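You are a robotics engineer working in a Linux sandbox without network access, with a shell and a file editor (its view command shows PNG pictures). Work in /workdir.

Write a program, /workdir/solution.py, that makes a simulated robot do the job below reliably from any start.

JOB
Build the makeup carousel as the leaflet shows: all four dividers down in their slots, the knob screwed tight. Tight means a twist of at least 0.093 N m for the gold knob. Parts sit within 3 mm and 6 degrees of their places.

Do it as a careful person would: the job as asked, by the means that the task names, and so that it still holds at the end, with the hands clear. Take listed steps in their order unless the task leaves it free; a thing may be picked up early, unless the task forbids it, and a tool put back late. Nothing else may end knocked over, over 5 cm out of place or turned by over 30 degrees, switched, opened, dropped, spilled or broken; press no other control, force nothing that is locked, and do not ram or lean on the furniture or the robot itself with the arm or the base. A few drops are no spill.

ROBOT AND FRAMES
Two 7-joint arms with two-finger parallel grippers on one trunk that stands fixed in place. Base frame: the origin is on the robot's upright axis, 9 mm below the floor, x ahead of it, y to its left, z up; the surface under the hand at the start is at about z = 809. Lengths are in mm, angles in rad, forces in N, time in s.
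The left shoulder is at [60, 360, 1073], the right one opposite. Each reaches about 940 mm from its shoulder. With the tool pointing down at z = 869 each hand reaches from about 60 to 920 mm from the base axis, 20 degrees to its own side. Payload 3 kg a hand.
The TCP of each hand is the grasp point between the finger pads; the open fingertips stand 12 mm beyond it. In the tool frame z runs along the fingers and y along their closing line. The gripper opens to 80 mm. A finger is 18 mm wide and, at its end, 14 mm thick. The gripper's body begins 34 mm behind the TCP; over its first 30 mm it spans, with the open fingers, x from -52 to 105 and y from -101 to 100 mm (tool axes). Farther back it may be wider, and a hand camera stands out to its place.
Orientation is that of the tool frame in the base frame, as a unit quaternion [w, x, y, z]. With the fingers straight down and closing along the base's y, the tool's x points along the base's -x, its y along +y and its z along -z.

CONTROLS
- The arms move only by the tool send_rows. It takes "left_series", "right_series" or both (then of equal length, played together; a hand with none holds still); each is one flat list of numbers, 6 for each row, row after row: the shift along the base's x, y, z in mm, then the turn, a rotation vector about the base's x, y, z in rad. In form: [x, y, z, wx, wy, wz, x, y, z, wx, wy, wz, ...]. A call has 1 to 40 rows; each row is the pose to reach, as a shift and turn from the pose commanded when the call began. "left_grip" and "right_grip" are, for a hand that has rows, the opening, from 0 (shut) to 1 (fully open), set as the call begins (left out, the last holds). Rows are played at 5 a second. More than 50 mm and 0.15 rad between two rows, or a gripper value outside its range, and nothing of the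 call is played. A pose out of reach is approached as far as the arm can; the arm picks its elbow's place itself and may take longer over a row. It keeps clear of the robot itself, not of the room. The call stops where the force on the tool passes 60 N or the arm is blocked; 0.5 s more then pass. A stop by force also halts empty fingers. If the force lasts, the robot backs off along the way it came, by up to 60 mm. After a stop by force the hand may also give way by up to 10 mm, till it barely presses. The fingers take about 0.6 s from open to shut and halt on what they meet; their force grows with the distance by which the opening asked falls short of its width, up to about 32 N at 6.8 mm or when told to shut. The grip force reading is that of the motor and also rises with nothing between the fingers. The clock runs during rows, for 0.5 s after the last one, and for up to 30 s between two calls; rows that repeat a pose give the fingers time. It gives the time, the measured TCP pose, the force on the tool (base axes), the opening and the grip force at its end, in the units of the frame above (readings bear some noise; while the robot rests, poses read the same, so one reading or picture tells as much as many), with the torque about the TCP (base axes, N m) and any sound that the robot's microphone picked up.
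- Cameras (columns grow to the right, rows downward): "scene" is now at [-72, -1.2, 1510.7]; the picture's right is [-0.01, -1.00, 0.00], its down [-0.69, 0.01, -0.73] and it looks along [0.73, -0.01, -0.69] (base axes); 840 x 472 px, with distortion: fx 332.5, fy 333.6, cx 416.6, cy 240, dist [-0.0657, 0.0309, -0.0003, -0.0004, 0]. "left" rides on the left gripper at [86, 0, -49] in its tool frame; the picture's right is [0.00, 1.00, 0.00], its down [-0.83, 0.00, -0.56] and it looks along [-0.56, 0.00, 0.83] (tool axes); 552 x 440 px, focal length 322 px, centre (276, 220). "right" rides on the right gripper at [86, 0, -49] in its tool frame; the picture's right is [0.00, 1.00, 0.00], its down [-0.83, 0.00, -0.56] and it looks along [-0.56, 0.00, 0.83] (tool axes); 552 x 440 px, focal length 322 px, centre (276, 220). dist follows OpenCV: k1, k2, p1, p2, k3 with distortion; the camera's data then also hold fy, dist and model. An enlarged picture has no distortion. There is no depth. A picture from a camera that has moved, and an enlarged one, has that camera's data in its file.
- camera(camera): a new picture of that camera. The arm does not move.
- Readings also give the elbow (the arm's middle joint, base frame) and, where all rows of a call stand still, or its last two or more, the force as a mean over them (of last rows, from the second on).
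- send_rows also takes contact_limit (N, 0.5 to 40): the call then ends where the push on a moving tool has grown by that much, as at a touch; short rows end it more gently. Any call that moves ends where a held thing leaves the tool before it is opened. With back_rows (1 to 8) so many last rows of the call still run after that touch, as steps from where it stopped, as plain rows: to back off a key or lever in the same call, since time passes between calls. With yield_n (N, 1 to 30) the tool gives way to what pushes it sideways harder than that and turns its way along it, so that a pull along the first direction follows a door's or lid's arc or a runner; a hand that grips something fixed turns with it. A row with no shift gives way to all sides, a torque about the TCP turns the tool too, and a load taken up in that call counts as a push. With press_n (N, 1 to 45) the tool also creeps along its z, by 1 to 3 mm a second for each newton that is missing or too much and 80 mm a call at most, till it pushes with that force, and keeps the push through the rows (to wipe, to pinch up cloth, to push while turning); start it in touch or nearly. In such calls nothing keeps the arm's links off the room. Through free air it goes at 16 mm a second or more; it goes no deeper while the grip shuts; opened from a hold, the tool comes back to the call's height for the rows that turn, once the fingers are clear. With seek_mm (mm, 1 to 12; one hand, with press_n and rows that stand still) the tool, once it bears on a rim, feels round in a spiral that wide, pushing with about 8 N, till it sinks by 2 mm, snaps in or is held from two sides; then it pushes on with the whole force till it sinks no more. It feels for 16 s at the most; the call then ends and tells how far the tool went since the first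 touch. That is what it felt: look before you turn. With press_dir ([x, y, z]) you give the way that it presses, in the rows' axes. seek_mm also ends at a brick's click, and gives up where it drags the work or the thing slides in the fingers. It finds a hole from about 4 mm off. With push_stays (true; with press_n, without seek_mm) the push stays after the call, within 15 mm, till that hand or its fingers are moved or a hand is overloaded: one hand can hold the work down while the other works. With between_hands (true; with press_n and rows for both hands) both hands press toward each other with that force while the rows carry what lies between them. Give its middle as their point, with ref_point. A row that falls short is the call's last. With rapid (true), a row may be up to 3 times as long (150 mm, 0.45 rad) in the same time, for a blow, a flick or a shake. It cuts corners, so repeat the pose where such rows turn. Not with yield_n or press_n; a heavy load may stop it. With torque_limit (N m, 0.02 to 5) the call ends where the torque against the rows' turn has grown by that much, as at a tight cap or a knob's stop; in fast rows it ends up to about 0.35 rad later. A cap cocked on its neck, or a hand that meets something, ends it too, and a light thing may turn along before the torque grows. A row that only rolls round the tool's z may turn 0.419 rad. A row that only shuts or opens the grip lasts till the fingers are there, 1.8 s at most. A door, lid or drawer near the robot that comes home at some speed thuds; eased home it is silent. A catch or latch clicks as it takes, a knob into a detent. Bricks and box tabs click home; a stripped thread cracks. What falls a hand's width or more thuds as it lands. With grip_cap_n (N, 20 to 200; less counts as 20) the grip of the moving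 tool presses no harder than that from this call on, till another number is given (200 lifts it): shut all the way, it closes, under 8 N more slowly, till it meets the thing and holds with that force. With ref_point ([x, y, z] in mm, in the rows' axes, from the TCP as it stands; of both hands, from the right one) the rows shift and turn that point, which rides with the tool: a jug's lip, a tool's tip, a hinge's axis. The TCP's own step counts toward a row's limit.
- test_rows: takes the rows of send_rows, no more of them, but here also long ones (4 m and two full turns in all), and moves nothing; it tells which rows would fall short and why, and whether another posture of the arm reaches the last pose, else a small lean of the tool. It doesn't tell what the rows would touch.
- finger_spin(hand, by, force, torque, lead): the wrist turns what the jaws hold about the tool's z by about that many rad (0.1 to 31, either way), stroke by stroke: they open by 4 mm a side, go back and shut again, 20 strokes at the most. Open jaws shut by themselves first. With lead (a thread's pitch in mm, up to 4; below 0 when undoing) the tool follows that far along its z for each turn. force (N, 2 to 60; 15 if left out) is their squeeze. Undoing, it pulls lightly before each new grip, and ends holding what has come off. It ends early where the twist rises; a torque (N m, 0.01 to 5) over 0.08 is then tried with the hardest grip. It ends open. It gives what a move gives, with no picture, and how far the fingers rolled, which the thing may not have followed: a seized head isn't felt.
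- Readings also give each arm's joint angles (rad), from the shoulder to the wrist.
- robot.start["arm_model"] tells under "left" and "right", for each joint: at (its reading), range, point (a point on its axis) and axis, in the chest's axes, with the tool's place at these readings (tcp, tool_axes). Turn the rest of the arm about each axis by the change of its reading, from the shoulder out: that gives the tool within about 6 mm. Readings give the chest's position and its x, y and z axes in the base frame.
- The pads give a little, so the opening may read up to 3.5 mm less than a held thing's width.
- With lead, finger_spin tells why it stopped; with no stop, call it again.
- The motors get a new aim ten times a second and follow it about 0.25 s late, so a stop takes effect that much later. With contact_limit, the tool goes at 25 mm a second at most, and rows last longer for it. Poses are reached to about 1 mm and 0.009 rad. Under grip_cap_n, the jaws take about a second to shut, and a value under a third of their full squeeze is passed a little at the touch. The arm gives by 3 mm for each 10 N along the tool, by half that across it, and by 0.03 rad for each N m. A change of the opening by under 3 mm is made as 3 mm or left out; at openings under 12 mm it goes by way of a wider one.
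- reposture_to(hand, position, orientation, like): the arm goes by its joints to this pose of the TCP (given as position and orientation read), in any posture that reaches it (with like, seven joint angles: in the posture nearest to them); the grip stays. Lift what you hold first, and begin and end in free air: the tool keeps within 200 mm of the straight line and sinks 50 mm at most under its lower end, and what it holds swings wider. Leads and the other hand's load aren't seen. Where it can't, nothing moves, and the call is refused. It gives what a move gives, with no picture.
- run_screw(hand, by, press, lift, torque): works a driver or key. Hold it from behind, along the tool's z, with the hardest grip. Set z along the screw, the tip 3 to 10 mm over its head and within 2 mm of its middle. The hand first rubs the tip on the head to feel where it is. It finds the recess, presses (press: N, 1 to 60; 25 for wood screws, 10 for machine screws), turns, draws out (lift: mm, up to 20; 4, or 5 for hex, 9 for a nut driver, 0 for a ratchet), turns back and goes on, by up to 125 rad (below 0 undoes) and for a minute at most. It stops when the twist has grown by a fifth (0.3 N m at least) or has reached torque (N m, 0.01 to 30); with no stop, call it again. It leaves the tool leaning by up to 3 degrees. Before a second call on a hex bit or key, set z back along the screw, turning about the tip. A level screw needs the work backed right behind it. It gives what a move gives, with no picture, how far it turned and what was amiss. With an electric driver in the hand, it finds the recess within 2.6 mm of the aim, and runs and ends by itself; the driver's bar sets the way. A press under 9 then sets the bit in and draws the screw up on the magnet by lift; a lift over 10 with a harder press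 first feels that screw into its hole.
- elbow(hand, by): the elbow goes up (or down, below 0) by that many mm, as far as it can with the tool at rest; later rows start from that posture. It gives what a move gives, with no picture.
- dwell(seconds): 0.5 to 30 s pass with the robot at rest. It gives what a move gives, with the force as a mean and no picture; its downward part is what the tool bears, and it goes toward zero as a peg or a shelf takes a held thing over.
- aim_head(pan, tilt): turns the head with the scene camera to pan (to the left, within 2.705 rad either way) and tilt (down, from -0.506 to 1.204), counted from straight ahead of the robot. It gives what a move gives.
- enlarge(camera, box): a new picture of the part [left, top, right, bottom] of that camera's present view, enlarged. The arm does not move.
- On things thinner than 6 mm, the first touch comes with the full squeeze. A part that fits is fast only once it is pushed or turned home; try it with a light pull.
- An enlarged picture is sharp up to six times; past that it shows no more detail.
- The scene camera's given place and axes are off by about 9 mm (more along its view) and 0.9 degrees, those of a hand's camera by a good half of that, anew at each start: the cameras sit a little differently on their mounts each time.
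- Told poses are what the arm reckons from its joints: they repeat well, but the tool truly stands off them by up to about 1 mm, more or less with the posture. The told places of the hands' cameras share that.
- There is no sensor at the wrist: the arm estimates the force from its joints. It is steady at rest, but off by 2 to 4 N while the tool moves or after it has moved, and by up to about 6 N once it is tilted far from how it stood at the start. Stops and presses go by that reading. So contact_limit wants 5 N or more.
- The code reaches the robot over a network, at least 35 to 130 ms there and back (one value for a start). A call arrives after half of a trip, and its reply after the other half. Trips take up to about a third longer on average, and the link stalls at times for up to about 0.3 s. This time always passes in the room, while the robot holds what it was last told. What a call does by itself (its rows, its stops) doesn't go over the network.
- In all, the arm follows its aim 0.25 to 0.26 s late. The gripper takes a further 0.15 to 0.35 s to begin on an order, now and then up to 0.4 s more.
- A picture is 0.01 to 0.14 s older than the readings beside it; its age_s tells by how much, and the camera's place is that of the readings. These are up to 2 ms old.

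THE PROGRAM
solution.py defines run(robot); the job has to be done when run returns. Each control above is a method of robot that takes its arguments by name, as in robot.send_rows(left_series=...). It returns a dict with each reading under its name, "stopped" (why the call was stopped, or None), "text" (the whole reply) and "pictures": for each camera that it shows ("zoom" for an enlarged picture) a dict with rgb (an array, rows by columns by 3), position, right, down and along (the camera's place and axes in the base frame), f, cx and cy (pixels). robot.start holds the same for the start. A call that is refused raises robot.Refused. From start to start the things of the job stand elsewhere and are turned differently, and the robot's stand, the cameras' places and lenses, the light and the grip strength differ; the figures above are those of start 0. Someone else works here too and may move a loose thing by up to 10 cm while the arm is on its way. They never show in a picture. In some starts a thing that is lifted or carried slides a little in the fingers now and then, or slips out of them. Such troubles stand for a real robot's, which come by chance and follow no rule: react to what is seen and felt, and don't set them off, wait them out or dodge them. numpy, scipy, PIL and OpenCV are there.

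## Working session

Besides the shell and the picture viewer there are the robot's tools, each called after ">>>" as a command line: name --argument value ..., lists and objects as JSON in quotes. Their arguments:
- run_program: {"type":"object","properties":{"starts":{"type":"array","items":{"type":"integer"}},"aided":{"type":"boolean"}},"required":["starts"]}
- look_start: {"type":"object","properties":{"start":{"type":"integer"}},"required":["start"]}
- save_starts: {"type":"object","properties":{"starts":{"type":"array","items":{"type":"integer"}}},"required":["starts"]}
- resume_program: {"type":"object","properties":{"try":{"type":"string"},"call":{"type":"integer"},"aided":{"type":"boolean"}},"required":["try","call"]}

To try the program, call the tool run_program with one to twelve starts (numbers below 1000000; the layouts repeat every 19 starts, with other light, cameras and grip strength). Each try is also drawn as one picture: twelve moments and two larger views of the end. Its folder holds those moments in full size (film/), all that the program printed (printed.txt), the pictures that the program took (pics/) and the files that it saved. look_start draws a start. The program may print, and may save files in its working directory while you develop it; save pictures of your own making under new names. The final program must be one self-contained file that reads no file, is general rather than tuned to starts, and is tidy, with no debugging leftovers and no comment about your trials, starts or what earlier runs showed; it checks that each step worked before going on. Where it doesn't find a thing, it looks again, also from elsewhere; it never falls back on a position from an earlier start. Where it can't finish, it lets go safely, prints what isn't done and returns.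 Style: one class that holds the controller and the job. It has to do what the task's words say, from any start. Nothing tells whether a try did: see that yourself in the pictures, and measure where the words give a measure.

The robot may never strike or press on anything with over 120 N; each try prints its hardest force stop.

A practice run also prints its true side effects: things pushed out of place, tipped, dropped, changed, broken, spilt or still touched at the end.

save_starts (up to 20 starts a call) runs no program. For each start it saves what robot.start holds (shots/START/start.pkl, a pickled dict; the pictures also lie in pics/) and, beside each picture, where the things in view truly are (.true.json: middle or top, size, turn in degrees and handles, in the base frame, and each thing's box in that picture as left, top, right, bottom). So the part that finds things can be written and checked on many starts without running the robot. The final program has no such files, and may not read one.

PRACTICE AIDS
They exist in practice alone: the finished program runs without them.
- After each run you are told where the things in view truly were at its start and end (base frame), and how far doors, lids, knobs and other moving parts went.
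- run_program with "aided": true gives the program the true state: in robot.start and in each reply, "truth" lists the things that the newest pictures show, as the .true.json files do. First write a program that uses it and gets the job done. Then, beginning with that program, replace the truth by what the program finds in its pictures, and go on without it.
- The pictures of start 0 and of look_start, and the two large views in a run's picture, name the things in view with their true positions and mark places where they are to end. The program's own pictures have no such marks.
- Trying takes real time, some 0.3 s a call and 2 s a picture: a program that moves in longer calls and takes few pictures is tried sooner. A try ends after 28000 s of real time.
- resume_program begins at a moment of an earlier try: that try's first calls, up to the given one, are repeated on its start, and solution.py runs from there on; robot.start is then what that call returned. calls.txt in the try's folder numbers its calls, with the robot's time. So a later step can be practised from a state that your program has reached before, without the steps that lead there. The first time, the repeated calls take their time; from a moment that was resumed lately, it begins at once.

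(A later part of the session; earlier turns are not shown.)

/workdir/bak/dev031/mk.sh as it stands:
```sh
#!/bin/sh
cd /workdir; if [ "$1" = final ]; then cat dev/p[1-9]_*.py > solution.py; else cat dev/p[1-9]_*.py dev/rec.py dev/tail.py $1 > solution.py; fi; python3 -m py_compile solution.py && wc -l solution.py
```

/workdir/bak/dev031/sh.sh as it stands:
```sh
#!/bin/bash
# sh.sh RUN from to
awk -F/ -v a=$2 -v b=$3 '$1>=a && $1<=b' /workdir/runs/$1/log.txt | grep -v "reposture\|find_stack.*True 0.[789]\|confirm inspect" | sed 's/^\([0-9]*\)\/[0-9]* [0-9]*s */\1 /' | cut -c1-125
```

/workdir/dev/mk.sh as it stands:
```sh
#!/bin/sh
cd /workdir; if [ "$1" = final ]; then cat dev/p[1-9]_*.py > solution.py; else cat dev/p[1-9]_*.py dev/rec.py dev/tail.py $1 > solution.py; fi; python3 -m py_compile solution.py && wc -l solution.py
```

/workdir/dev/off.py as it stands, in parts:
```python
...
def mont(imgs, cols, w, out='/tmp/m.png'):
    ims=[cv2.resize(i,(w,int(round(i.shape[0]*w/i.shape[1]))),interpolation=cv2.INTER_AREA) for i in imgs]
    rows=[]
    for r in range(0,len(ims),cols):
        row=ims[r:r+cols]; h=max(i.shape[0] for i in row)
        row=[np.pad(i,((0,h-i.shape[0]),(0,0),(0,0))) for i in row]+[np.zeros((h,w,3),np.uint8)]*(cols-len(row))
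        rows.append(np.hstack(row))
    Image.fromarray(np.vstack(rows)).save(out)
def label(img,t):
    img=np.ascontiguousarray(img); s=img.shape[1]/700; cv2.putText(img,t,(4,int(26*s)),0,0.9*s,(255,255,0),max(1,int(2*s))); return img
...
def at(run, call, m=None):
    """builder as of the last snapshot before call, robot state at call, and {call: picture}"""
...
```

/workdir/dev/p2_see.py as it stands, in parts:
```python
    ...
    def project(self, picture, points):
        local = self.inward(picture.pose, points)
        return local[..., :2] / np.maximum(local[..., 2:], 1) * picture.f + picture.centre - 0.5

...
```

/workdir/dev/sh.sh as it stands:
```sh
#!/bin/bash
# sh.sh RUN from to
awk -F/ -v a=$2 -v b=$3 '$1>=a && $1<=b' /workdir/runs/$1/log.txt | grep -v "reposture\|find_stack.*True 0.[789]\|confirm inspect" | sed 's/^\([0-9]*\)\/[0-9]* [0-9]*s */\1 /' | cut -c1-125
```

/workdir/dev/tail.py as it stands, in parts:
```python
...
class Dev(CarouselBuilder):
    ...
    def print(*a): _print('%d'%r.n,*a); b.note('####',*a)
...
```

>>> run_program --starts '[53,54,55,58,60,62,64,65,67,69]' --aided true

```text
start 53: the program ran to its end; ended at 946 s after 424 calls; force stops 0; side effects: none; picture: runs/032_start53/film.png
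truly, at the start (base frame, mm): carousel foot middle [698.0, -38.0, 893.0], turned -90.0 degrees; steel bearing middle [627.0, -171.0, 814.0], turned 17.0 degrees; large carousel tray middle [679.0, 186.0, 834.0], turned 179.0 degrees; gold spacer middle [639.0, -413.0, 829.0], turned 110.0 degrees; small carousel tray middle [729.0, -223.0, 823.0], turned -90.0 degrees; pink lipstick plate middle [730.0, -369.0, 818.0], turned -90.0 degrees; pink divider middle [622.0, 302.0, 832.0], turned -90.0 degrees; pink divider middle [669.0, 303.0, 832.0], turned -90.0 degrees; pink divider middle [715.0, 303.0, 832.0], turned -90.0 degrees; pink divider middle [762.0, 304.0, 832.0], turned -90.0 degrees; gold knob middle [615.0, -282.0, 825.0], turned 129.0 degrees; carousel work board middle [683.0, -38.0, 812.0], turned -90.0 degrees; spare toothbrush head middle [850.0, 206.0, 840.0], turned -90.0 degrees; spare toothbrush head middle [850.0, 236.0, 840.0], turned -90.0 degrees
truly, at the end (base frame, mm): carousel foot middle [696.0, -38.0, 893.0], turned -97.0 degrees; large carousel tray middle [696.0, -38.0, 857.0], turned 23.0 degrees; gold spacer middle [696.0, -38.0, 900.0], turned 160.0 degrees; small carousel tray middle [696.0, -38.0, 933.0], turned -91.0 degrees; pink lipstick plate middle [696.0, -38.0, 955.0], turned -90.0 degrees; pink divider middle [737.0, -21.0, 858.0], turned -157.0 degrees; pink divider middle [714.0, -79.0, 858.0], turned 114.0 degrees; pink divider middle [655.0, -56.0, 858.0], turned 23.0 degrees; pink divider middle [678.0, 2.0, 858.0], turned -66.0 degrees; gold knob middle [696.0, -38.0, 980.0], turned 25.0 degrees
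truly, parts that move: dabber dish slides from 0 (shut) to 4 (open) mm: -0 at the start, -0 to -0 on the way, -0 at the end; nail care drawer slides from 0 (shut) to 425 (open) mm: 0 at the start, 0 to 0 on the way, 0 at the end; makeup drawer slides from 0 (shut) to 425 (open) mm: 0 at the start, 0 to 0 on the way, 0 at the end
424 The carousel is built and its knob is tight.
[] cpu 270 pics 182 MB 277

start 54: the program ran to its end; ended at 1008 s after 458 calls; force stops 0; side effects: none; picture: runs/032_start54/film.png
truly, at the start (base frame, mm): carousel foot middle [724.0, 69.0, 894.0], turned -87.0 degrees; steel bearing middle [724.0, -55.0, 817.0], turned 172.0 degrees; large carousel tray middle [665.0, 252.0, 837.0], turned -124.0 degrees; gold spacer middle [692.0, -280.0, 832.0], turned 82.0 degrees; small carousel tray middle [718.0, -181.0, 826.0], turned 99.0 degrees; pink lipstick plate middle [803.0, -339.0, 820.0], turned 109.0 degrees; pink divider middle [638.0, 401.0, 835.0], turned -87.0 degrees; pink divider middle [683.0, 403.0, 835.0], turned -87.0 degrees; pink divider middle [729.0, 405.0, 835.0], turned -87.0 degrees; pink divider middle [775.0, 407.0, 835.0], turned -87.0 degrees; gold knob middle [626.0, -230.0, 828.0], turned -109.0 degrees; carousel work board middle [709.0, 69.0, 815.0], turned -87.0 degrees
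truly, at the end (base frame, mm): carousel foot middle [725.0, 70.0, 894.0], turned -91.0 degrees; large carousel tray middle [725.0, 70.0, 859.0], turned 79.0 degrees; gold spacer middle [725.0, 70.0, 902.0], turned 168.0 degrees; small carousel tray middle [726.0, 70.0, 934.0], turned 100.0 degrees; pink lipstick plate middle [725.0, 70.0, 955.0], turned 135.0 degrees; pink divider middle [718.0, 29.0, 860.0], turned 79.0 degrees; pink divider middle [769.0, 62.0, 860.0], turned 169.0 degrees; pink divider middle [734.0, 113.0, 860.0], turned -101.0 degrees; pink divider middle [684.0, 78.0, 860.0], turned -11.0 degrees; gold knob middle [725.0, 70.0, 980.0], turned -166.0 degrees
truly, parts that move: dabber dish slides from 0 (shut) to 4 (open) mm: -0 at the start, -0 to -0 on the way, -0 at the end; nail care drawer slides from 0 (shut) to 425 (open) mm: 49.5 at the start, 49.5 to 49.5 on the way, 49.5 at the end; makeup drawer slides from 0 (shut) to 425 (open) mm: 0 at the start, 0 to 0 on the way, 0 at the end; first aid drawer slides from 0 (shut) to 425 (open) mm: 0 at the start, 0 to 0 on the way, 0 at the end
377 knob: the right hand cannot fit it as it is held
458 The carousel is built and its knob is tight.
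[] cpu 281 pics 194 MB 277

start 55: the program ran to its end; ended at 942 s after 456 calls; force stops 0; side effects: none; picture: runs/032_start55/film.png
truly, at the start (base frame, mm): carousel foot middle [605.0, -130.0, 884.0], turned 72.0 degrees; steel bearing middle [533.0, -274.0, 806.0], turned -75.0 degrees; large carousel tray middle [579.0, 55.0, 826.0], turned -18.0 degrees; gold spacer middle [501.0, -336.0, 821.0], turned -93.0 degrees; small carousel tray middle [641.0, -307.0, 815.0], turned -93.0 degrees; pink lipstick plate middle [604.0, -538.0, 809.0], turned 29.0 degrees; pink divider middle [564.0, 214.0, 824.0], turned -93.0 degrees; pink divider middle [610.0, 212.0, 824.0], turned -93.0 degrees; pink divider middle [656.0, 210.0, 824.0], turned -93.0 degrees; pink divider middle [702.0, 208.0, 824.0], turned -93.0 degrees; gold knob middle [542.0, -396.0, 817.0], turned 177.0 degrees; dabber dish middle [769.0, -416.0, 884.0], slid to -0.0 (shut 0.0, open 4.0); carousel work board middle [606.0, -123.0, 804.0], turned -93.0 degrees; carousel leaflet middle [824.0, -134.0, 922.0], turned -93.0 degrees; spare toothbrush head middle [786.0, 168.0, 832.0], turned -93.0 degrees; polish remover dabber middle [769.0, -416.0, 836.0], turned -93.0 degrees
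truly, at the end (base frame, mm): carousel foot middle [603.0, -131.0, 884.0], turned 69.0 degrees; large carousel tray middle [603.0, -132.0, 848.0], turned 157.0 degrees; gold spacer middle [603.0, -131.0, 891.0], turned -75.0 degrees; small carousel tray middle [603.0, -132.0, 924.0], turned -95.0 degrees; pink lipstick plate middle [603.0, -132.0, 945.0], turned 27.0 degrees; pink divider middle [587.0, -169.0, 850.0], turned 67.0 degrees; pink divider middle [643.0, -148.0, 850.0], turned 157.0 degrees; pink divider middle [620.0, -92.0, 850.0], turned -113.0 degrees; pink divider middle [564.0, -114.0, 850.0], turned -23.0 degrees; gold knob middle [604.0, -131.0, 969.0], turned 172.0 degrees; dabber dish middle [769.0, -416.0, 884.0], slid to -0.0 (shut 0.0, open 4.0)
truly, parts that move: dabber dish slides from 0 (shut) to 4 (open) mm: -0 at the start, -0 to -0 on the way, -0 at the end; nail care drawer slides from 0 (shut) to 425 (open) mm: 0 at the start, 0 to 0 on the way, 0 at the end; face powder lid turns from 0 (shut) to 120 (open) degrees: -0 at the start, -0 to -0 on the way, -0 at the end; makeup drawer slides from 0 (shut) to 425 (open) mm: 60.5 at the start, 60.5 to 60.5 on the way, 60.5 at the end
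45 bearing: the fingers did not close on it
456 The carousel is built and its knob is tight.
[] cpu 259 pics 198 MB 283

start 58: the program ran to its end; ended at 944 s after 426 calls; force stops 0; side effects: none; picture: runs/032_start58/film.png
truly, at the start (base frame, mm): carousel foot middle [726.0, 11.0, 894.0], turned -87.0 degrees; steel bearing middle [650.0, -140.0, 817.0], turned 120.0 degrees; large carousel tray middle [710.0, 187.0, 837.0], turned -75.0 degrees; gold spacer middle [614.0, -206.0, 832.0], turned -118.0 degrees; small carousel tray middle [765.0, -169.0, 826.0], turned -87.0 degrees; pink lipstick plate middle [763.0, -340.0, 821.0], turned -92.0 degrees; pink divider middle [637.0, 340.0, 835.0], turned -87.0 degrees; pink divider middle [682.0, 343.0, 835.0], turned -87.0 degrees; pink divider middle [728.0, 345.0, 835.0], turned -87.0 degrees; pink divider middle [774.0, 348.0, 835.0], turned -87.0 degrees; gold knob middle [643.0, -273.0, 828.0], turned -163.0 degrees; spare toothbrush head middle [863.0, 289.0, 843.0], turned -87.0 degrees; carousel work board middle [712.0, 10.0, 815.0], turned -87.0 degrees; spare toothbrush head middle [861.0, 319.0, 843.0], turned -87.0 degrees; dabber dish middle [903.0, -265.0, 895.0], slid to -0.0 (shut 0.0, open 4.0); tweezers middle [867.0, 395.0, 808.0], turned -7.0 degrees
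truly, at the end (base frame, mm): carousel foot middle [726.0, 11.0, 894.0], turned -97.0 degrees; large carousel tray middle [726.0, 11.0, 859.0], turned 117.0 degrees; gold spacer middle [726.0, 11.0, 902.0], turned -76.0 degrees; small carousel tray middle [726.0, 11.0, 934.0], turned -96.0 degrees; pink lipstick plate middle [726.0, 11.0, 955.0], turned -95.0 degrees; pink divider middle [763.0, 30.0, 861.0], turned -152.0 degrees; pink divider middle [747.0, -28.0, 861.0], turned 117.0 degrees; pink divider middle [689.0, -9.0, 861.0], turned 27.0 degrees; pink divider middle [707.0, 49.0, 861.0], turned -62.0 degrees; gold knob middle [726.0, 11.0, 980.0], turned -12.0 degrees
truly, parts that move: dabber dish slides from 0 (shut) to 4 (open) mm: -0 at the start, -0 to -0 on the way, -0 at the end; nail care drawer slides from 0 (shut) to 425 (open) mm: 0 at the start, 0 to 0 on the way, 0 at the end; makeup drawer slides from 0 (shut) to 425 (open) mm: 0 at the start, 0 to 0 on the way, 0 at the end
426 The carousel is built and its knob is tight.
[] cpu 269 pics 182 MB 274

start 60: the program ran to its end; ended at 1065 s after 454 calls; force stops 0; side effects: none; picture: runs/032_start60/film.png
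truly, at the start (base frame, mm): carousel foot middle [589.0, 3.0, 881.0], turned 152.0 degrees; steel bearing middle [533.0, -139.0, 803.0], turned -144.0 degrees; large carousel tray middle [559.0, 203.0, 823.0], turned -179.0 degrees; gold spacer middle [569.0, -218.0, 818.0], turned 78.0 degrees; small carousel tray middle [648.0, -158.0, 812.0], turned -86.0 degrees; pink lipstick plate middle [654.0, -380.0, 806.0], turned -175.0 degrees; pink divider middle [512.0, 356.0, 821.0], turned -86.0 degrees; pink divider middle [559.0, 359.0, 821.0], turned -86.0 degrees; pink divider middle [605.0, 362.0, 821.0], turned -86.0 degrees; pink divider middle [651.0, 365.0, 821.0], turned -86.0 degrees; gold knob middle [558.0, -335.0, 814.0], turned -49.0 degrees; dabber dish middle [795.0, -233.0, 881.0], slid to -0.0 (shut 0.0, open 4.0); carousel work board middle [592.0, 22.0, 801.0], turned -86.0 degrees; spare toothbrush head middle [743.0, 319.0, 829.0], turned -86.0 degrees; spare toothbrush head middle [741.0, 349.0, 829.0], turned -86.0 degrees; polish remover dabber middle [795.0, -233.0, 832.0], turned -86.0 degrees
truly, at the end (base frame, mm): carousel foot middle [589.0, 2.0, 881.0], turned 151.0 degrees; large carousel tray middle [589.0, 2.0, 845.0], turned -18.0 degrees; gold spacer middle [589.0, 2.0, 889.0], turned 96.0 degrees; small carousel tray middle [589.0, 2.0, 922.0], turned -87.0 degrees; pink lipstick plate middle [589.0, 2.0, 943.0], turned -175.0 degrees; pink divider middle [576.0, -38.0, 847.0], turned 72.0 degrees; pink divider middle [631.0, -11.0, 847.0], turned 162.0 degrees; pink divider middle [602.0, 43.0, 847.0], turned -108.0 degrees; pink divider middle [548.0, 15.0, 847.0], turned -18.0 degrees; gold knob middle [589.0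, 2.0, 968.0], turned 84.0 degrees
truly, parts that move: dabber dish slides from 0 (shut) to 4 (open) mm: -0 at the start, -0 to -0 on the way, -0 at the end; nail care drawer slides from 0 (shut) to 425 (open) mm: 31.2 at the start, 31.2 to 31.2 on the way, 31.2 at the end; makeup drawer slides from 0 (shut) to 425 (open) mm: 0 at the start, 0 to 0 on the way, 0 at the end
74 large tray: it is no longer where it was
454 The carousel is built and its knob is tight.
[] cpu 280 pics 192 MB 279

start 62: the program ran to its end; ended at 1209 s after 525 calls; force stops 0; side effects: none; picture: runs/032_start62/film.png
truly, at the start (base frame, mm): carousel foot middle [690.0, 50.0, 900.0], turned -84.0 degrees; steel bearing middle [792.0, -262.0, 821.0], turned 94.0 degrees; large carousel tray middle [618.0, 217.0, 841.0], turned 111.0 degrees; gold spacer middle [699.0, -292.0, 837.0], turned -168.0 degrees; small carousel tray middle [738.0, -131.0, 831.0], turned -84.0 degrees; pink lipstick plate middle [756.0, -382.0, 823.0], turned -84.0 degrees; pink divider middle [583.0, 381.0, 839.0], turned -84.0 degrees; pink divider middle [629.0, 386.0, 839.0], turned -84.0 degrees; pink divider middle [676.0, 391.0, 839.0], turned -84.0 degrees; pink divider middle [722.0, 395.0, 839.0], turned -84.0 degrees; gold knob middle [610.0, -342.0, 833.0], turned 33.0 degrees; dabber dish middle [880.0, -217.0, 899.0], slid to -0.0 (shut 0.0, open 4.0); spare toothbrush head middle [813.0, 334.0, 847.0], turned -84.0 degrees; spare toothbrush head middle [810.0, 364.0, 847.0], turned -84.0 degrees; carousel work board middle [676.0, 48.0, 819.0], turned -84.0 degrees; polish remover dabber middle [880.0, -217.0, 851.0], turned -84.0 degrees
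truly, at the end (base frame, mm): carousel foot middle [689.0, 50.0, 900.0], turned -88.0 degrees; large carousel tray middle [690.0, 50.0, 864.0], turned -54.0 degrees; gold spacer middle [690.0, 50.0, 908.0], turned -114.0 degrees; small carousel tray middle [690.0, 50.0, 941.0], turned -113.0 degrees; pink lipstick plate middle [690.0, 50.0, 962.0], turned -78.0 degrees; pink divider middle [715.0, 15.0, 866.0], turned 126.0 degrees; pink divider middle [726.0, 75.0, 866.0], turned -144.0 degrees; pink divider middle [665.0, 85.0, 866.0], turned -54.0 degrees; pink divider middle [655.0, 25.0, 866.0], turned 36.0 degrees; gold knob middle [689.0, 50.0, 987.0], turned 157.0 degrees
truly, parts that move: dabber dish slides from 0 (shut) to 4 (open) mm: -0 at the start, -0 to -0 on the way, -0 at the end; nail care drawer slides from 0 (shut) to 425 (open) mm: 0 at the start, 0 to 0 on the way, 0 at the end; makeup drawer slides from 0 (shut) to 425 (open) mm: 0 at the start, 0 to 0 on the way, 0 at the end
85 large tray: it slipped out of the fingers
230 divider: it slipped out of the fingers
525 The carousel is built and its knob is tight.
[] cpu 297 pics 214 MB 280

start 64: the program ran to its end; ended at 985 s after 451 calls; force stops 0; side effects: none; picture: runs/032_start64/film.png
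truly, at the start (base frame, mm): carousel foot middle [735.0, -119.0, 885.0], turned -107.0 degrees; steel bearing middle [643.0, -263.0, 809.0], turned -157.0 degrees; large carousel tray middle [697.0, 84.0, 828.0], turned 10.0 degrees; gold spacer middle [700.0, -552.0, 816.0], turned -90.0 degrees; small carousel tray middle [742.0, -294.0, 818.0], turned -93.0 degrees; pink lipstick plate middle [698.0, -455.0, 812.0], turned -11.0 degrees; pink divider middle [670.0, 224.0, 826.0], turned -93.0 degrees; pink divider middle [716.0, 222.0, 826.0], turned -93.0 degrees; pink divider middle [761.0, 219.0, 826.0], turned -93.0 degrees; pink divider middle [807.0, 217.0, 826.0], turned -93.0 degrees; gold knob middle [611.0, -191.0, 819.0], turned -106.0 degrees; carousel work board middle [709.0, -111.0, 806.0], turned -93.0 degrees; spare toothbrush head middle [902.0, 157.0, 835.0], turned -93.0 degrees; pacifier middle [922.0, 341.0, 820.0], turned -93.0 degrees; spare toothbrush head middle [900.0, 127.0, 835.0], turned -93.0 degrees; tweezers middle [916.0, 232.0, 800.0], turned -13.0 degrees
truly, at the end (base frame, mm): carousel foot middle [734.0, -118.0, 885.0], turned -113.0 degrees; large carousel tray middle [734.0, -118.0, 850.0], turned 163.0 degrees; gold spacer middle [734.0, -118.0, 893.0], turned -49.0 degrees; small carousel tray middle [734.0, -118.0, 925.0], turned -102.0 degrees; pink lipstick plate middle [734.0, -118.0, 946.0], turned -11.0 degrees; pink divider middle [722.0, -159.0, 852.0], turned 73.0 degrees; pink divider middle [776.0, -130.0, 852.0], turned 163.0 degrees; pink divider middle [746.0, -78.0, 852.0], turned -107.0 degrees; pink divider middle [695.0, -107.0, 852.0], turned -17.0 degrees; gold knob middle [734.0, -118.0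, 970.0], turned -21.0 degrees
truly, parts that move: dabber dish slides from 0 (shut) to 4 (open) mm: -0 at the start, -0 to -0 on the way, -0 at the end; nail care drawer slides from 0 (shut) to 425 (open) mm: 58.6 at the start, 58.6 to 58.6 on the way, 58.6 at the end; makeup drawer slides from 0 (shut) to 425 (open) mm: 0 at the start, 0 to 0 on the way, 0 at the end
76 large tray: it is no longer where it was
451 The carousel is built and its knob is tight.
[] cpu 262 pics 192 MB 272

start 65: the program ran to its end; ended at 1011 s after 444 calls; force stops 0; side effects: none; picture: runs/032_start65/film.png
truly, at the start (base frame, mm): carousel foot middle [730.0, 40.0, 890.0], turned -84.0 degrees; steel bearing middle [620.0, -9.0, 811.0], turned 57.0 degrees; large carousel tray middle [692.0, 234.0, 831.0], turned -149.0 degrees; gold spacer middle [678.0, -357.0, 826.0], turned 83.0 degrees; small carousel tray middle [703.0, -162.0, 820.0], turned -170.0 degrees; pink lipstick plate middle [764.0, -305.0, 815.0], turned 14.0 degrees; pink divider middle [623.0, 371.0, 829.0], turned -84.0 degrees; pink divider middle [670.0, 376.0, 829.0], turned -84.0 degrees; pink divider middle [716.0, 381.0, 829.0], turned -84.0 degrees; pink divider middle [763.0, 385.0, 829.0], turned -84.0 degrees; gold knob middle [752.0, -61.0, 822.0], turned -85.0 degrees
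truly, at the end (base frame, mm): carousel foot middle [731.0, 40.0, 890.0], turned -88.0 degrees; large carousel tray middle [731.0, 40.0, 853.0], turned -4.0 degrees; gold spacer middle [732.0, 40.0, 897.0], turned 129.0 degrees; small carousel tray middle [731.0, 40.0, 930.0], turned -174.0 degrees; pink lipstick plate middle [731.0, 40.0, 952.0], turned 14.0 degrees; pink divider middle [728.0, -3.0, 855.0], turned 86.0 degrees; pink divider middle [774.0, 38.0, 855.0], turned 176.0 degrees; pink divider middle [734.0, 84.0, 855.0], turned -94.0 degrees; pink divider middle [689.0, 43.0, 855.0], turned -4.0 degrees; gold knob middle [731.0, 40.0, 977.0], turned -74.0 degrees
truly, parts that move: dabber dish slides from 0 (shut) to 4 (open) mm: -0 at the start, -0 to -0 on the way, -0 at the end; nail care drawer slides from 0 (shut) to 425 (open) mm: 0 at the start, 0 to 0 on the way, 0 at the end; face powder lid turns from 0 (shut) to 120 (open) degrees: -0 at the start, -0 to -0 on the way, -0 at the end; makeup drawer slides from 0 (shut) to 425 (open) mm: 42.1 at the start, 42.1 to 42.1 on the way, 42.1 at the end
367 knob: the other hand cannot take it as it is held
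444 The carousel is built and its knob is tight.
[] cpu 274 pics 192 MB 284

start 67: the program ran to its end; ended at 1287 s after 569 calls; force stops 0; side effects: none; picture: runs/032_start67/film.png
truly, at the start (base frame, mm): carousel foot middle [597.0, -83.0, 898.0], turned -91.0 degrees; steel bearing middle [504.0, -211.0, 819.0], turned 21.0 degrees; large carousel tray middle [577.0, 124.0, 839.0], turned 175.0 degrees; gold spacer middle [472.0, -419.0, 835.0], turned 111.0 degrees; small carousel tray middle [624.0, -269.0, 829.0], turned -91.0 degrees; pink lipstick plate middle [646.0, -404.0, 823.0], turned 14.0 degrees; pink divider middle [527.0, 259.0, 837.0], turned -91.0 degrees; pink divider middle [574.0, 259.0, 837.0], turned -91.0 degrees; pink divider middle [621.0, 258.0, 837.0], turned -91.0 degrees; pink divider middle [668.0, 258.0, 837.0], turned -91.0 degrees; gold knob middle [644.0, -573.0, 823.0], turned -90.0 degrees; dabber dish middle [756.0, -370.0, 897.0], slid to -0.0 (shut 0.0, open 4.0); polish remover dabber middle [756.0, -370.0, 849.0], turned -91.0 degrees; carousel work board middle [582.0, -83.0, 817.0], turned -91.0 degrees; spare toothbrush head middle [751.0, 216.0, 845.0], turned -91.0 degrees; spare toothbrush head middle [751.0, 186.0, 845.0], turned -91.0 degrees
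truly, at the end (base frame, mm): carousel foot middle [596.0, -81.0, 898.0], turned -92.0 degrees; large carousel tray middle [596.0, -81.0, 862.0], turned -26.0 degrees; gold spacer middle [596.0, -81.0, 906.0], turned 148.0 degrees; small carousel tray middle [596.0, -81.0, 939.0], turned -92.0 degrees; pink lipstick plate middle [596.0, -81.0, 960.0], turned 12.0 degrees; pink divider middle [577.0, -121.0, 864.0], turned 64.0 degrees; pink divider middle [636.0, -101.0, 864.0], turned 154.0 degrees; pink divider middle [615.0, -41.0, 864.0], turned -116.0 degrees; pink divider middle [557.0, -62.0, 864.0], turned -26.0 degrees; gold knob middle [596.0, -81.0, 985.0], turned 67.0 degrees; dabber dish middle [756.0, -370.0, 897.0], slid to -0.0 (shut 0.0, open 4.0)
truly, parts that move: dabber dish slides from 0 (shut) to 4 (open) mm: -0 at the start, -0 to -0 on the way, -0 at the end; nail care drawer slides from 0 (shut) to 425 (open) mm: 0 at the start, 0 to 0 on the way, 0 at the end; makeup drawer slides from 0 (shut) to 425 (open) mm: 36.9 at the start, 36.9 to 36.9 on the way, 36.9 at the end; first aid drawer slides from 0 (shut) to 425 (open) mm: 0 at the start, 0 to 0 on the way, 0 at the end
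85 large tray: it slipped out of the fingers
342 spacer: it slipped out of the fingers
569 The carousel is built and its knob is tight.
[] cpu 354 pics 232 MB 277

start 69: the program ran to its end; ended at 969 s after 438 calls; force stops 0; side effects: none; picture: runs/032_start69/film.png
truly, at the start (base frame, mm): carousel foot middle [680.0, -211.0, 883.0], turned -97.0 degrees; steel bearing middle [578.0, -336.0, 808.0], turned 108.0 degrees; large carousel tray middle [693.0, -39.0, 827.0], turned -85.0 degrees; gold spacer middle [634.0, -481.0, 822.0], turned 149.0 degrees; small carousel tray middle [687.0, -389.0, 817.0], turned -97.0 degrees; pink lipstick plate middle [690.0, -632.0, 809.0], turned -174.0 degrees; pink divider middle [648.0, 120.0, 825.0], turned -97.0 degrees; pink divider middle [692.0, 115.0, 825.0], turned -97.0 degrees; pink divider middle [736.0, 110.0, 825.0], turned -97.0 degrees; pink divider middle [781.0, 105.0, 825.0], turned -97.0 degrees; gold knob middle [552.0, -487.0, 819.0], turned -119.0 degrees; carousel work board middle [666.0, -209.0, 806.0], turned -97.0 degrees; dabber dish middle [821.0, -527.0, 886.0], slid to -0.0 (shut 0.0, open 4.0); carousel leaflet middle [897.0, -249.0, 933.0], turned -97.0 degrees; polish remover dabber middle [821.0, -527.0, 838.0], turned -97.0 degrees
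truly, at the end (base frame, mm): carousel foot middle [679.0, -210.0, 883.0], turned -103.0 degrees; large carousel tray middle [679.0, -211.0, 848.0], turned 99.0 degrees; gold spacer middle [679.0, -211.0, 890.0], turned 148.0 degrees; small carousel tray middle [679.0, -211.0, 922.0], turned -103.0 degrees; pink lipstick plate middle [679.0, -211.0, 942.0], turned -176.0 degrees; pink divider middle [721.0, -203.0, 850.0], turned 9.0 degrees; pink divider middle [686.0, -253.0, 850.0], turned 99.0 degrees; pink divider middle [637.0, -217.0, 850.0], turned 9.0 degrees; pink divider middle [673.0, -170.0, 850.0], turned -80.0 degrees; gold knob middle [679.0, -210.0, 966.0], turned 41.0 degrees
truly, parts that move: dabber dish slides from 0 (shut) to 4 (open) mm: -0 at the start, -0 to -0 on the way, -0 at the end; nail care drawer slides from 0 (shut) to 425 (open) mm: 0 at the start, 0 to 0 on the way, 0 at the end; makeup drawer slides from 0 (shut) to 425 (open) mm: 0 at the start, 0 to 0 on the way, 0 at the end
438 The carousel is built and its knob is tight.
[] cpu 277 pics 185 MB 272
```

```bash
cd /workdir/dev; cp -r . ../bak/dev032; cat fault.py; (echo "KINDS,CHANCE,SEED,UNTIL=('small tray','plate'),0.5,3,''"; cat fault.py) > /tmp/extra.py; sh mk.sh /tmp/extra.py
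```

```text
# dev only: practise the recoveries by letting parts fall on the way
import random as _random
class Faulty(Dev):
    def move(s,hand,*goals,step=35.0):
        p=s.held
        if not hasattr(s,'rng'): s.rng=_random.Random(int(s.robot.start['left_position'][0]*10)+SEED); s.dropped=[]
        if p and p.hand==hand and p.kind in KINDS and step>30 and not any(p is q for q in s.dropped) and s.apart(s.pose(hand),goals[-1])[0]>40 and s.rng.random()<CHANCE:
            s.dropped.append(p); path=[q for a,b in zip([s.pose(hand),*goals],goals) for q in s.leg(hand,a,b,25)]
            k=s.rng.randrange(len(path)); s.play({hand:path[:k+1]}); s.note('DROP',p.kind,s.inward(s.board.pose,p.pose[:3,3])); s.set_opening(hand,p.width+10)
            s.held=p.hand=None; p.seen=False; raise RuntimeError('let fall for practice')
        super().move(hand,*goals,step=step)
    def add(s,part):
        if part.kind==UNTIL: raise RuntimeError('practice ends')
        super().add(part)
Dev=Faulty
1811 solution.py
```

>>> run_program --starts '[57,59,61,63,66,68]' --aided true

```text
start 57: the program ran to its end; ended at 1144 s after 511 calls; force stops 0; side effects: none; picture: runs/033_start57/film.png
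truly, at the start (base frame, mm): carousel foot middle [630.0, -17.0, 899.0], turned -89.0 degrees; steel bearing middle [530.0, -166.0, 821.0], turned -55.0 degrees; large carousel tray middle [620.0, 162.0, 841.0], turned -77.0 degrees; gold spacer middle [514.0, -38.0, 836.0], turned 27.0 degrees; small carousel tray middle [661.0, -201.0, 830.0], turned -89.0 degrees; pink lipstick plate middle [645.0, -422.0, 824.0], turned 173.0 degrees; pink divider middle [552.0, 321.0, 839.0], turned -89.0 degrees; pink divider middle [599.0, 322.0, 839.0], turned -89.0 degrees; pink divider middle [645.0, 322.0, 839.0], turned -89.0 degrees; pink divider middle [692.0, 323.0, 839.0], turned -89.0 degrees; gold knob middle [526.0, -285.0, 832.0], turned -45.0 degrees; spare toothbrush head middle [781.0, 250.0, 847.0], turned -89.0 degrees; spare toothbrush head middle [781.0, 280.0, 847.0], turned -89.0 degrees; carousel work board middle [615.0, -17.0, 818.0], turned -89.0 degrees; dabber dish middle [802.0, -305.0, 899.0], slid to -0.0 (shut 0.0, open 4.0); tweezers middle [789.0, 355.0, 812.0], turned -9.0 degrees
truly, at the end (base frame, mm): carousel foot middle [629.0, -18.0, 899.0], turned -97.0 degrees; large carousel tray middle [629.0, -18.0, 863.0], turned 67.0 degrees; gold spacer middle [629.0, -18.0, 907.0], turned 18.0 degrees; small carousel tray middle [629.0, -18.0, 940.0], turned -102.0 degrees; pink lipstick plate middle [629.0, -18.0, 961.0], turned 164.0 degrees; pink divider middle [612.0, -58.0, 865.0], turned 67.0 degrees; pink divider middle [670.0, -36.0, 865.0], turned 157.0 degrees; pink divider middle [647.0, 23.0, 865.0], turned -113.0 degrees; pink divider middle [590.0, -1.0, 865.0], turned -23.0 degrees; gold knob middle [629.0, -18.0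, 986.0], turned -101.0 degrees
truly, parts that move: dabber dish slides from 0 (shut) to 4 (open) mm: -0 at the start, -0 to -0 on the way, -0 at the end; nail care drawer slides from 0 (shut) to 425 (open) mm: 0 at the start, 0 to 0 on the way, 0 at the end; makeup drawer slides from 0 (shut) to 425 (open) mm: 0 at the start, 0 to 0 on the way, 0 at the end
309    !! 309 ['heard: thud']
309 small tray: let fall for practice
373 plate: let fall for practice
399 plate: the fingers did not close on it
511 The carousel is built and its knob is tight.
[] cpu 319 pics 216 MB 280

start 59: the program ran to its end; ended at 1175 s after 495 calls; force stops 0; side effects: none; picture: runs/033_start59/film.png
truly, at the start (base frame, mm): carousel foot middle [662.0, 2.0, 894.0], turned -87.0 degrees; steel bearing middle [603.0, -126.0, 813.0], turned -87.0 degrees; large carousel tray middle [630.0, 197.0, 834.0], turned -34.0 degrees; gold spacer middle [573.0, -190.0, 829.0], turned -19.0 degrees; small carousel tray middle [704.0, -215.0, 823.0], turned 7.0 degrees; pink lipstick plate middle [740.0, -344.0, 817.0], turned -174.0 degrees; pink divider middle [570.0, 346.0, 832.0], turned -87.0 degrees; pink divider middle [618.0, 349.0, 832.0], turned -87.0 degrees; pink divider middle [665.0, 351.0, 832.0], turned -87.0 degrees; pink divider middle [713.0, 353.0, 832.0], turned -87.0 degrees; gold knob middle [561.0, -279.0, 825.0], turned 132.0 degrees; dabber dish middle [836.0, -275.0, 891.0], slid to -0.0 (shut 0.0, open 4.0); spare toothbrush head middle [799.0, 279.0, 839.0], turned -87.0 degrees; spare toothbrush head middle [798.0, 309.0, 839.0], turned -87.0 degrees; carousel work board middle [646.0, 1.0, 811.0], turned -87.0 degrees; polish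 remover dabber middle [836.0, -275.0, 842.0], turned -87.0 degrees
truly, at the end (base frame, mm): carousel foot middle [662.0, 2.0, 894.0], turned -89.0 degrees; large carousel tray middle [662.0, 1.0, 857.0], turned -175.0 degrees; gold spacer middle [662.0, 2.0, 902.0], turned 12.0 degrees; small carousel tray middle [662.0, 1.0, 935.0], turned 16.0 degrees; pink lipstick plate middle [662.0, 1.0, 957.0], turned 177.0 degrees; pink divider middle [707.0, 5.0, 859.0], turned -175.0 degrees; pink divider middle [666.0, -42.0, 859.0], turned 95.0 degrees; pink divider middle [619.0, -2.0, 859.0], turned 5.0 degrees; pink divider middle [658.0, 45.0, 859.0], turned -85.0 degrees; gold knob middle [662.0, 2.0, 983.0], turned -40.0 degrees
truly, parts that move: dabber dish slides from 0 (shut) to 4 (open) mm: -0 at the start, -0 to -0 on the way, -0 at the end; nail care drawer slides from 0 (shut) to 425 (open) mm: 59.3 at the start, 59.3 to 59.3 on the way, 59.3 at the end; makeup drawer slides from 0 (shut) to 425 (open) mm: 0 at the start, 0 to 0 on the way, 0 at the end
313 small tray: let fall for practice
380    !! 380 ['heard: thud']
380 plate: let fall for practice
495 The carousel is built and its knob is tight.
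[] cpu 308 pics 209 MB 281

start 61: the program ran to its end; ended at 1047 s after 485 calls; force stops 0; side effects: none; picture: runs/033_start61/film.png
truly, at the start (base frame, mm): carousel foot middle [628.0, -63.0, 882.0], turned -95.0 degrees; steel bearing middle [513.0, -161.0, 805.0], turned 36.0 degrees; large carousel tray middle [637.0, 114.0, 824.0], turned -83.0 degrees; gold spacer middle [522.0, -460.0, 820.0], turned -144.0 degrees; small carousel tray middle [640.0, -248.0, 814.0], turned -95.0 degrees; pink lipstick plate middle [641.0, -434.0, 808.0], turned -113.0 degrees; pink divider middle [587.0, 278.0, 822.0], turned -95.0 degrees; pink divider middle [633.0, 274.0, 822.0], turned -95.0 degrees; pink divider middle [678.0, 270.0, 822.0], turned -95.0 degrees; pink divider middle [724.0, 266.0, 822.0], turned -95.0 degrees; gold knob middle [521.0, -40.0, 816.0], turned 11.0 degrees; carousel work board middle [613.0, -62.0, 802.0], turned -95.0 degrees; spare toothbrush head middle [807.0, 230.0, 831.0], turned -95.0 degrees; spare toothbrush head middle [805.0, 200.0, 831.0], turned -95.0 degrees; dabber dish middle [765.0, -354.0, 883.0], slid to -0.0 (shut 0.0, open 4.0); carousel leaflet middle [833.0, -74.0, 922.0], turned -95.0 degrees
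truly, at the end (base frame, mm): carousel foot middle [630.0, -62.0, 882.0], turned -96.0 degrees; large carousel tray middle [630.0, -61.0, 846.0], turned 69.0 degrees; gold spacer middle [630.0, -62.0, 890.0], turned -95.0 degrees; small carousel tray middle [630.0, -62.0, 922.0], turned -96.0 degrees; pink lipstick plate middle [630.0, -62.0, 944.0], turned -114.0 degrees; pink divider middle [615.0, -100.0, 848.0], turned 69.0 degrees; pink divider middle [670.0, -77.0, 848.0], turned 159.0 degrees; pink divider middle [646.0, -20.0, 848.0], turned -111.0 degrees; pink divider middle [589.0, -45.0, 848.0], turned -21.0 degrees; gold knob middle [630.0, -62.0, 968.0], turned 2.0 degrees; dabber dish middle [765.0, -354.0, 883.0], slid to -0.0 (shut 0.0, open 4.0)
truly, parts that move: dabber dish slides from 0 (shut) to 4 (open) mm: -0 at the start, -0 to -0 on the way, -0 at the end; nail care drawer slides from 0 (shut) to 425 (open) mm: 0 at the start, 0 to 0 on the way, 0 at the end; makeup drawer slides from 0 (shut) to 425 (open) mm: 0 at the start, 0 to 0 on the way, 0 at the end
314    !! 314 ['heard: thud']
314 small tray: let fall for practice
411 knob: the other hand cannot take it as it is held
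485 The carousel is built and its knob is tight.
[] cpu 316 pics 201 MB 281

start 63: the program ran to its end; ended at 1045 s after 466 calls; force stops 0; side effects: none; picture: runs/033_start63/film.png
truly, at the start (base frame, mm): carousel foot middle [566.0, -74.0, 883.0], turned -94.0 degrees; steel bearing middle [457.0, -89.0, 805.0], turned 2.0 degrees; large carousel tray middle [581.0, 94.0, 825.0], turned 165.0 degrees; gold spacer middle [551.0, -363.0, 820.0], turned -30.0 degrees; small carousel tray middle [582.0, -258.0, 814.0], turned -94.0 degrees; pink lipstick plate middle [566.0, -510.0, 806.0], turned -60.0 degrees; pink divider middle [519.0, 265.0, 823.0], turned -94.0 degrees; pink divider middle [565.0, 262.0, 823.0], turned -94.0 degrees; pink divider middle [611.0, 259.0, 823.0], turned -94.0 degrees; pink divider middle [657.0, 255.0, 823.0], turned -94.0 degrees; gold knob middle [467.0, -278.0, 816.0], turned 61.0 degrees; dabber dish middle [707.0, -370.0, 883.0], slid to -0.0 (shut 0.0, open 4.0); polish remover dabber middle [707.0, -370.0, 835.0], turned -94.0 degrees; carousel work board middle [552.0, -73.0, 803.0], turned -94.0 degrees; spare toothbrush head middle [740.0, 214.0, 831.0], turned -94.0 degrees; carousel leaflet middle [771.0, -89.0, 932.0], turned -94.0 degrees
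truly, at the end (base frame, mm): carousel foot middle [565.0, -73.0, 883.0], turned -106.0 degrees; large carousel tray middle [565.0, -73.0, 847.0], turned -35.0 degrees; gold spacer middle [565.0, -73.0, 890.0], turned -40.0 degrees; small carousel tray middle [565.0, -73.0, 923.0], turned -105.0 degrees; pink lipstick plate middle [565.0, -74.0, 944.0], turned -69.0 degrees; pink divider middle [542.0, -107.0, 849.0], turned 55.0 degrees; pink divider middle [601.0, -98.0, 849.0], turned 145.0 degrees; pink divider middle [590.0, -38.0, 849.0], turned -125.0 degrees; pink divider middle [531.0, -50.0, 849.0], turned -35.0 degrees; gold knob middle [565.0, -73.0, 968.0], turned 133.0 degrees; dabber dish middle [707.0, -370.0, 883.0], slid to -0.0 (shut 0.0, open 4.0); polish remover dabber middle [707.0, -370.0, 835.0], turned -94.0 degrees; gel pot lid middle [699.0, -480.0, 820.0], turned -94.0 degrees; gel polish pot middle [699.0, -480.0, 804.0], turned -94.0 degrees; first false fingernail middle [694.0, -548.0, 813.0], turned -94.0 degrees; second false fingernail middle [693.0, -564.0, 813.0], turned -94.0 degrees
truly, parts that move: dabber dish slides from 0 (shut) to 4 (open) mm: -0 at the start, -0 to -0 on the way, -0 at the end; makeup mirror head turns from 0 (shut) to 40 (open) degrees: 0 at the start, 0 to 0 on the way, 0 at the end; nail care drawer slides from 0 (shut) to 425 (open) mm: 0 at the start, 0 to 0 on the way, 0 at the end; makeup drawer slides from 0 (shut) to 425 (open) mm: 0 at the start, 0 to 0 on the way, 0 at the end
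349 plate: let fall for practice
466 The carousel is built and its knob is tight.
[] cpu 310 pics 195 MB 279

start 66: the program ran to its end; ended at 1323 s after 696 calls; force stops 0; side effects: none; picture: runs/033_start66/film.png
truly, at the start (base frame, mm): carousel foot middle [473.0, 40.0, 893.0], turned 167.0 degrees; steel bearing middle [437.0, -349.0, 816.0], turned -148.0 degrees; large carousel tray middle [502.0, 232.0, 835.0], turned -109.0 degrees; gold spacer middle [469.0, -223.0, 831.0], turned -53.0 degrees; small carousel tray middle [572.0, -157.0, 825.0], turned -91.0 degrees; pink lipstick plate middle [592.0, -357.0, 819.0], turned -172.0 degrees; pink divider middle [482.0, 358.0, 833.0], turned -91.0 degrees; pink divider middle [528.0, 357.0, 833.0], turned -91.0 degrees; pink divider middle [573.0, 356.0, 833.0], turned -91.0 degrees; pink divider middle [619.0, 355.0, 833.0], turned -91.0 degrees; gold knob middle [579.0, -81.0, 827.0], turned -3.0 degrees; dabber dish middle [711.0, -271.0, 894.0], slid to -0.0 (shut 0.0, open 4.0); spare toothbrush head middle [707.0, 284.0, 842.0], turned -91.0 degrees; spare toothbrush head middle [708.0, 314.0, 842.0], turned -91.0 degrees; carousel work board middle [533.0, 24.0, 814.0], turned -91.0 degrees; carousel leaflet middle [756.0, 13.0, 929.0], turned -91.0 degrees
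truly, at the end (base frame, mm): carousel foot middle [473.0, 39.0, 893.0], turned 167.0 degrees; large carousel tray middle [473.0, 40.0, 857.0], turned 42.0 degrees; gold spacer middle [473.0, 39.0, 900.0], turned -38.0 degrees; small carousel tray middle [473.0, 39.0, 932.0], turned -86.0 degrees; pink lipstick plate middle [503.0, -95.0, 819.0], turned -149.0 degrees; pink divider middle [442.0, 13.0, 859.0], turned 42.0 degrees; pink divider middle [501.0, 9.0, 859.0], turned 132.0 degrees; pink divider middle [444.0, 72.0, 859.0], turned -48.0 degrees; pink divider middle [504.0, 68.0, 859.0], turned -139.0 degrees; gold knob middle [579.0, -81.0, 827.0], turned -2.0 degrees; dabber dish middle [711.0, -271.0, 894.0], slid to -0.0 (shut 0.0, open 4.0); gel pot lid middle [710.0, -381.0, 831.0], turned -91.0 degrees; spare toothbrush head middle [708.0, 314.0, 842.0], turned -91.0 degrees; polish remover dabber middle [711.0, -271.0, 845.0], turned -91.0 degrees; spare toothbrush head middle [707.0, 284.0, 842.0], turned -91.0 degrees; first false fingernail middle [709.0, -449.0, 824.0], turned -91.0 degrees
truly, parts that move: dabber dish slides from 0 (shut) to 4 (open) mm: -0 at the start, -0 to -0 on the way, -0 at the end; nail care drawer slides from 0 (shut) to 425 (open) mm: 0 at the start, 0 to 0 on the way, 0 at the end; makeup drawer slides from 0 (shut) to 425 (open) mm: 38.2 at the start, 38.2 to 38.2 on the way, 38.2 at the end; makeup mirror head turns from 0 (shut) to 40 (open) degrees: 0 at the start, 0 to 0 on the way, 0 at the end
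349    !! 349 ['heard: thud']
349 plate: let fall for practice
384 plate: the fingers did not close on it
401 plate: the fingers did not close on it
418 plate: the fingers did not close on it
435 plate: the fingers did not close on it
452 plate: the fingers did not close on it
469 plate: the fingers did not close on it
486 plate: the fingers did not close on it
503 plate: the fingers did not close on it
521 plate: the fingers did not close on it
538 plate: the fingers did not close on it
555 plate: the fingers did not close on it
572 plate: the fingers did not close on it
589 plate: the fingers did not close on it
606 plate: the fingers did not close on it
624 plate: the fingers did not close on it
641 plate: the fingers did not close on it
659 plate: the fingers did not close on it
676 plate: the fingers did not close on it
693 plate: the fingers did not close on it
693 Stopped: the plate could not be fitted. Not done: plate, knob.
[('pink lipstick plate', 180)] cpu 413 pics 286 MB 276

start 68: the program ran to its end; ended at 1262 s after 570 calls; force stops 0; side effects: none; picture: runs/033_start68/film.png
truly, at the start (base frame, mm): carousel foot middle [620.0, -117.0, 886.0], turned 109.0 degrees; steel bearing middle [583.0, -276.0, 810.0], turned -163.0 degrees; large carousel tray middle [657.0, 80.0, 829.0], turned -117.0 degrees; gold spacer middle [732.0, -186.0, 824.0], turned -156.0 degrees; small carousel tray middle [704.0, -299.0, 819.0], turned -92.0 degrees; pink lipstick plate middle [700.0, -440.0, 813.0], turned -92.0 degrees; pink divider middle [618.0, 214.0, 827.0], turned -92.0 degrees; pink divider middle [664.0, 213.0, 827.0], turned -92.0 degrees; pink divider middle [709.0, 212.0, 827.0], turned -92.0 degrees; pink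 divider middle [754.0, 210.0, 827.0], turned -92.0 degrees; gold knob middle [612.0, -509.0, 820.0], turned 175.0 degrees; carousel work board middle [666.0, -118.0, 807.0], turned -92.0 degrees; spare toothbrush head middle [840.0, 177.0, 836.0], turned -92.0 degrees; spare toothbrush head middle [839.0, 147.0, 836.0], turned -92.0 degrees; tweezers middle [852.0, 253.0, 801.0], turned -12.0 degrees; pacifier middle [855.0, 362.0, 821.0], turned -92.0 degrees
truly, at the end (base frame, mm): carousel foot middle [619.0, -116.0, 886.0], turned 106.0 degrees; large carousel tray middle [619.0, -116.0, 851.0], turned 11.0 degrees; gold spacer middle [619.0, -116.0, 893.0], turned -151.0 degrees; small carousel tray middle [619.0, -116.0, 925.0], turned -93.0 degrees; pink lipstick plate middle [619.0, -116.0, 946.0], turned -91.0 degrees; pink divider middle [627.0, -157.0, 853.0], turned 101.0 degrees; pink divider middle [659.0, -108.0, 853.0], turned 11.0 degrees; pink divider middle [579.0, -124.0, 853.0], turned 11.0 degrees; pink divider middle [611.0, -76.0, 853.0], turned -79.0 degrees; gold knob middle [619.0, -116.0, 970.0], turned 96.0 degrees
truly, parts that move: dabber dish slides from 0 (shut) to 4 (open) mm: -0 at the start, -0 to -0 on the way, -0 at the end; nail care drawer slides from 0 (shut) to 425 (open) mm: 0 at the start, 0 to 0 on the way, 0 at the end; makeup drawer slides from 0 (shut) to 425 (open) mm: 0 at the start, 0 to 0 on the way, 0 at the end
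156 divider: it slipped out of the fingers
356 small tray: it is no longer where it was
421    !! 421 ['heard: thud']
421 plate: let fall for practice
448 plate: it slipped out of the fingers
570 The carousel is built and its knob is tight.
[] cpu 369 pics 234 MB 281
```

```bash
cd /workdir/dev; sh sh.sh 033_start66 345 402 | grep -v take_stock | cut -c1-150; cat > /tmp/g.py <<'E'
from off import *
m,b,P=at('033_start66',384)
ims=[label(P[k].rgb.copy(),f'{k} {P[k].camera}') for k in sorted(P)[-4:]]
pic=P[max(P)]; t=[t for t in b.truth if 'plate' in t['name']][0]; print(t,b.scale)
X,Y=np.meshgrid(np.arange(-60,60,1/6),np.arange(-60,60,1/6)); pts=np.stack([X,Y,0*X+7.7],-1)*b.scale+t['centre']
im=cv2.remap(pic.rgb,b.project(pic,pts).astype(np.float32),None,cv2.INTER_CUBIC)
for r in (20,30,40,50): cv2.circle(im,(360,360),r*6,(0,255,0),1)
mont(ims+[im],3,600)
E
./py /tmp/g.py
```

```text
348 DROP plate [-31.85, -70.52, 177.98]
349 ####    !! 349 ['heard: thud']
349 #### plate: let fall for practice
356 inspect plate False [27.53, -83.84, 43.41]
367 confirm make_out plate False 0.59 3 
367 confirm make_out plate False 0.68 3 
375 confirm make_out plate False 0.56 3 
375 confirm make_out plate True 0.69 3 err [-0.3, -0.9, 8.9] tilt 2/180
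375 hunted cpu 19.65
376 choose plate right final True cost 0.0 open 42.72 [505.39, -97.13, 837.39, 0.02, -0.04, 0.84] cpu 8.0
381 confirm sight plate True 0.65 1 err [-0.3, -1.0, 11.0] tilt 1/180
383 feel short 0.88 [2.0, 1.8, -0.1] 
384 #### plate: the fingers did not close on it
390 inspect plate False [34.99, -135.03, -122.82]
394 choose plate right final True cost 0.0 open 42.72 [505.61, -97.11, 839.54, 0.01, -0.01, 1.36] cpu 1.31
398 confirm sight plate True 0.64 1 err [0.7, -1.1, 11.1] tilt 1/180
400 feel short 0.29 [0.4, 0.0, 0.5] 
401 #### plate: the fingers did not close on it
{'name': 'pink lipstick plate', 'centre': [505.0, -96.0, 819.0], 'size': [99.0, 99.0, 15.0], 'yaw': -149.0, 'tilt': 180, 'foot_top_z': [812.0, 827.0]} 0.9968520260484539
```

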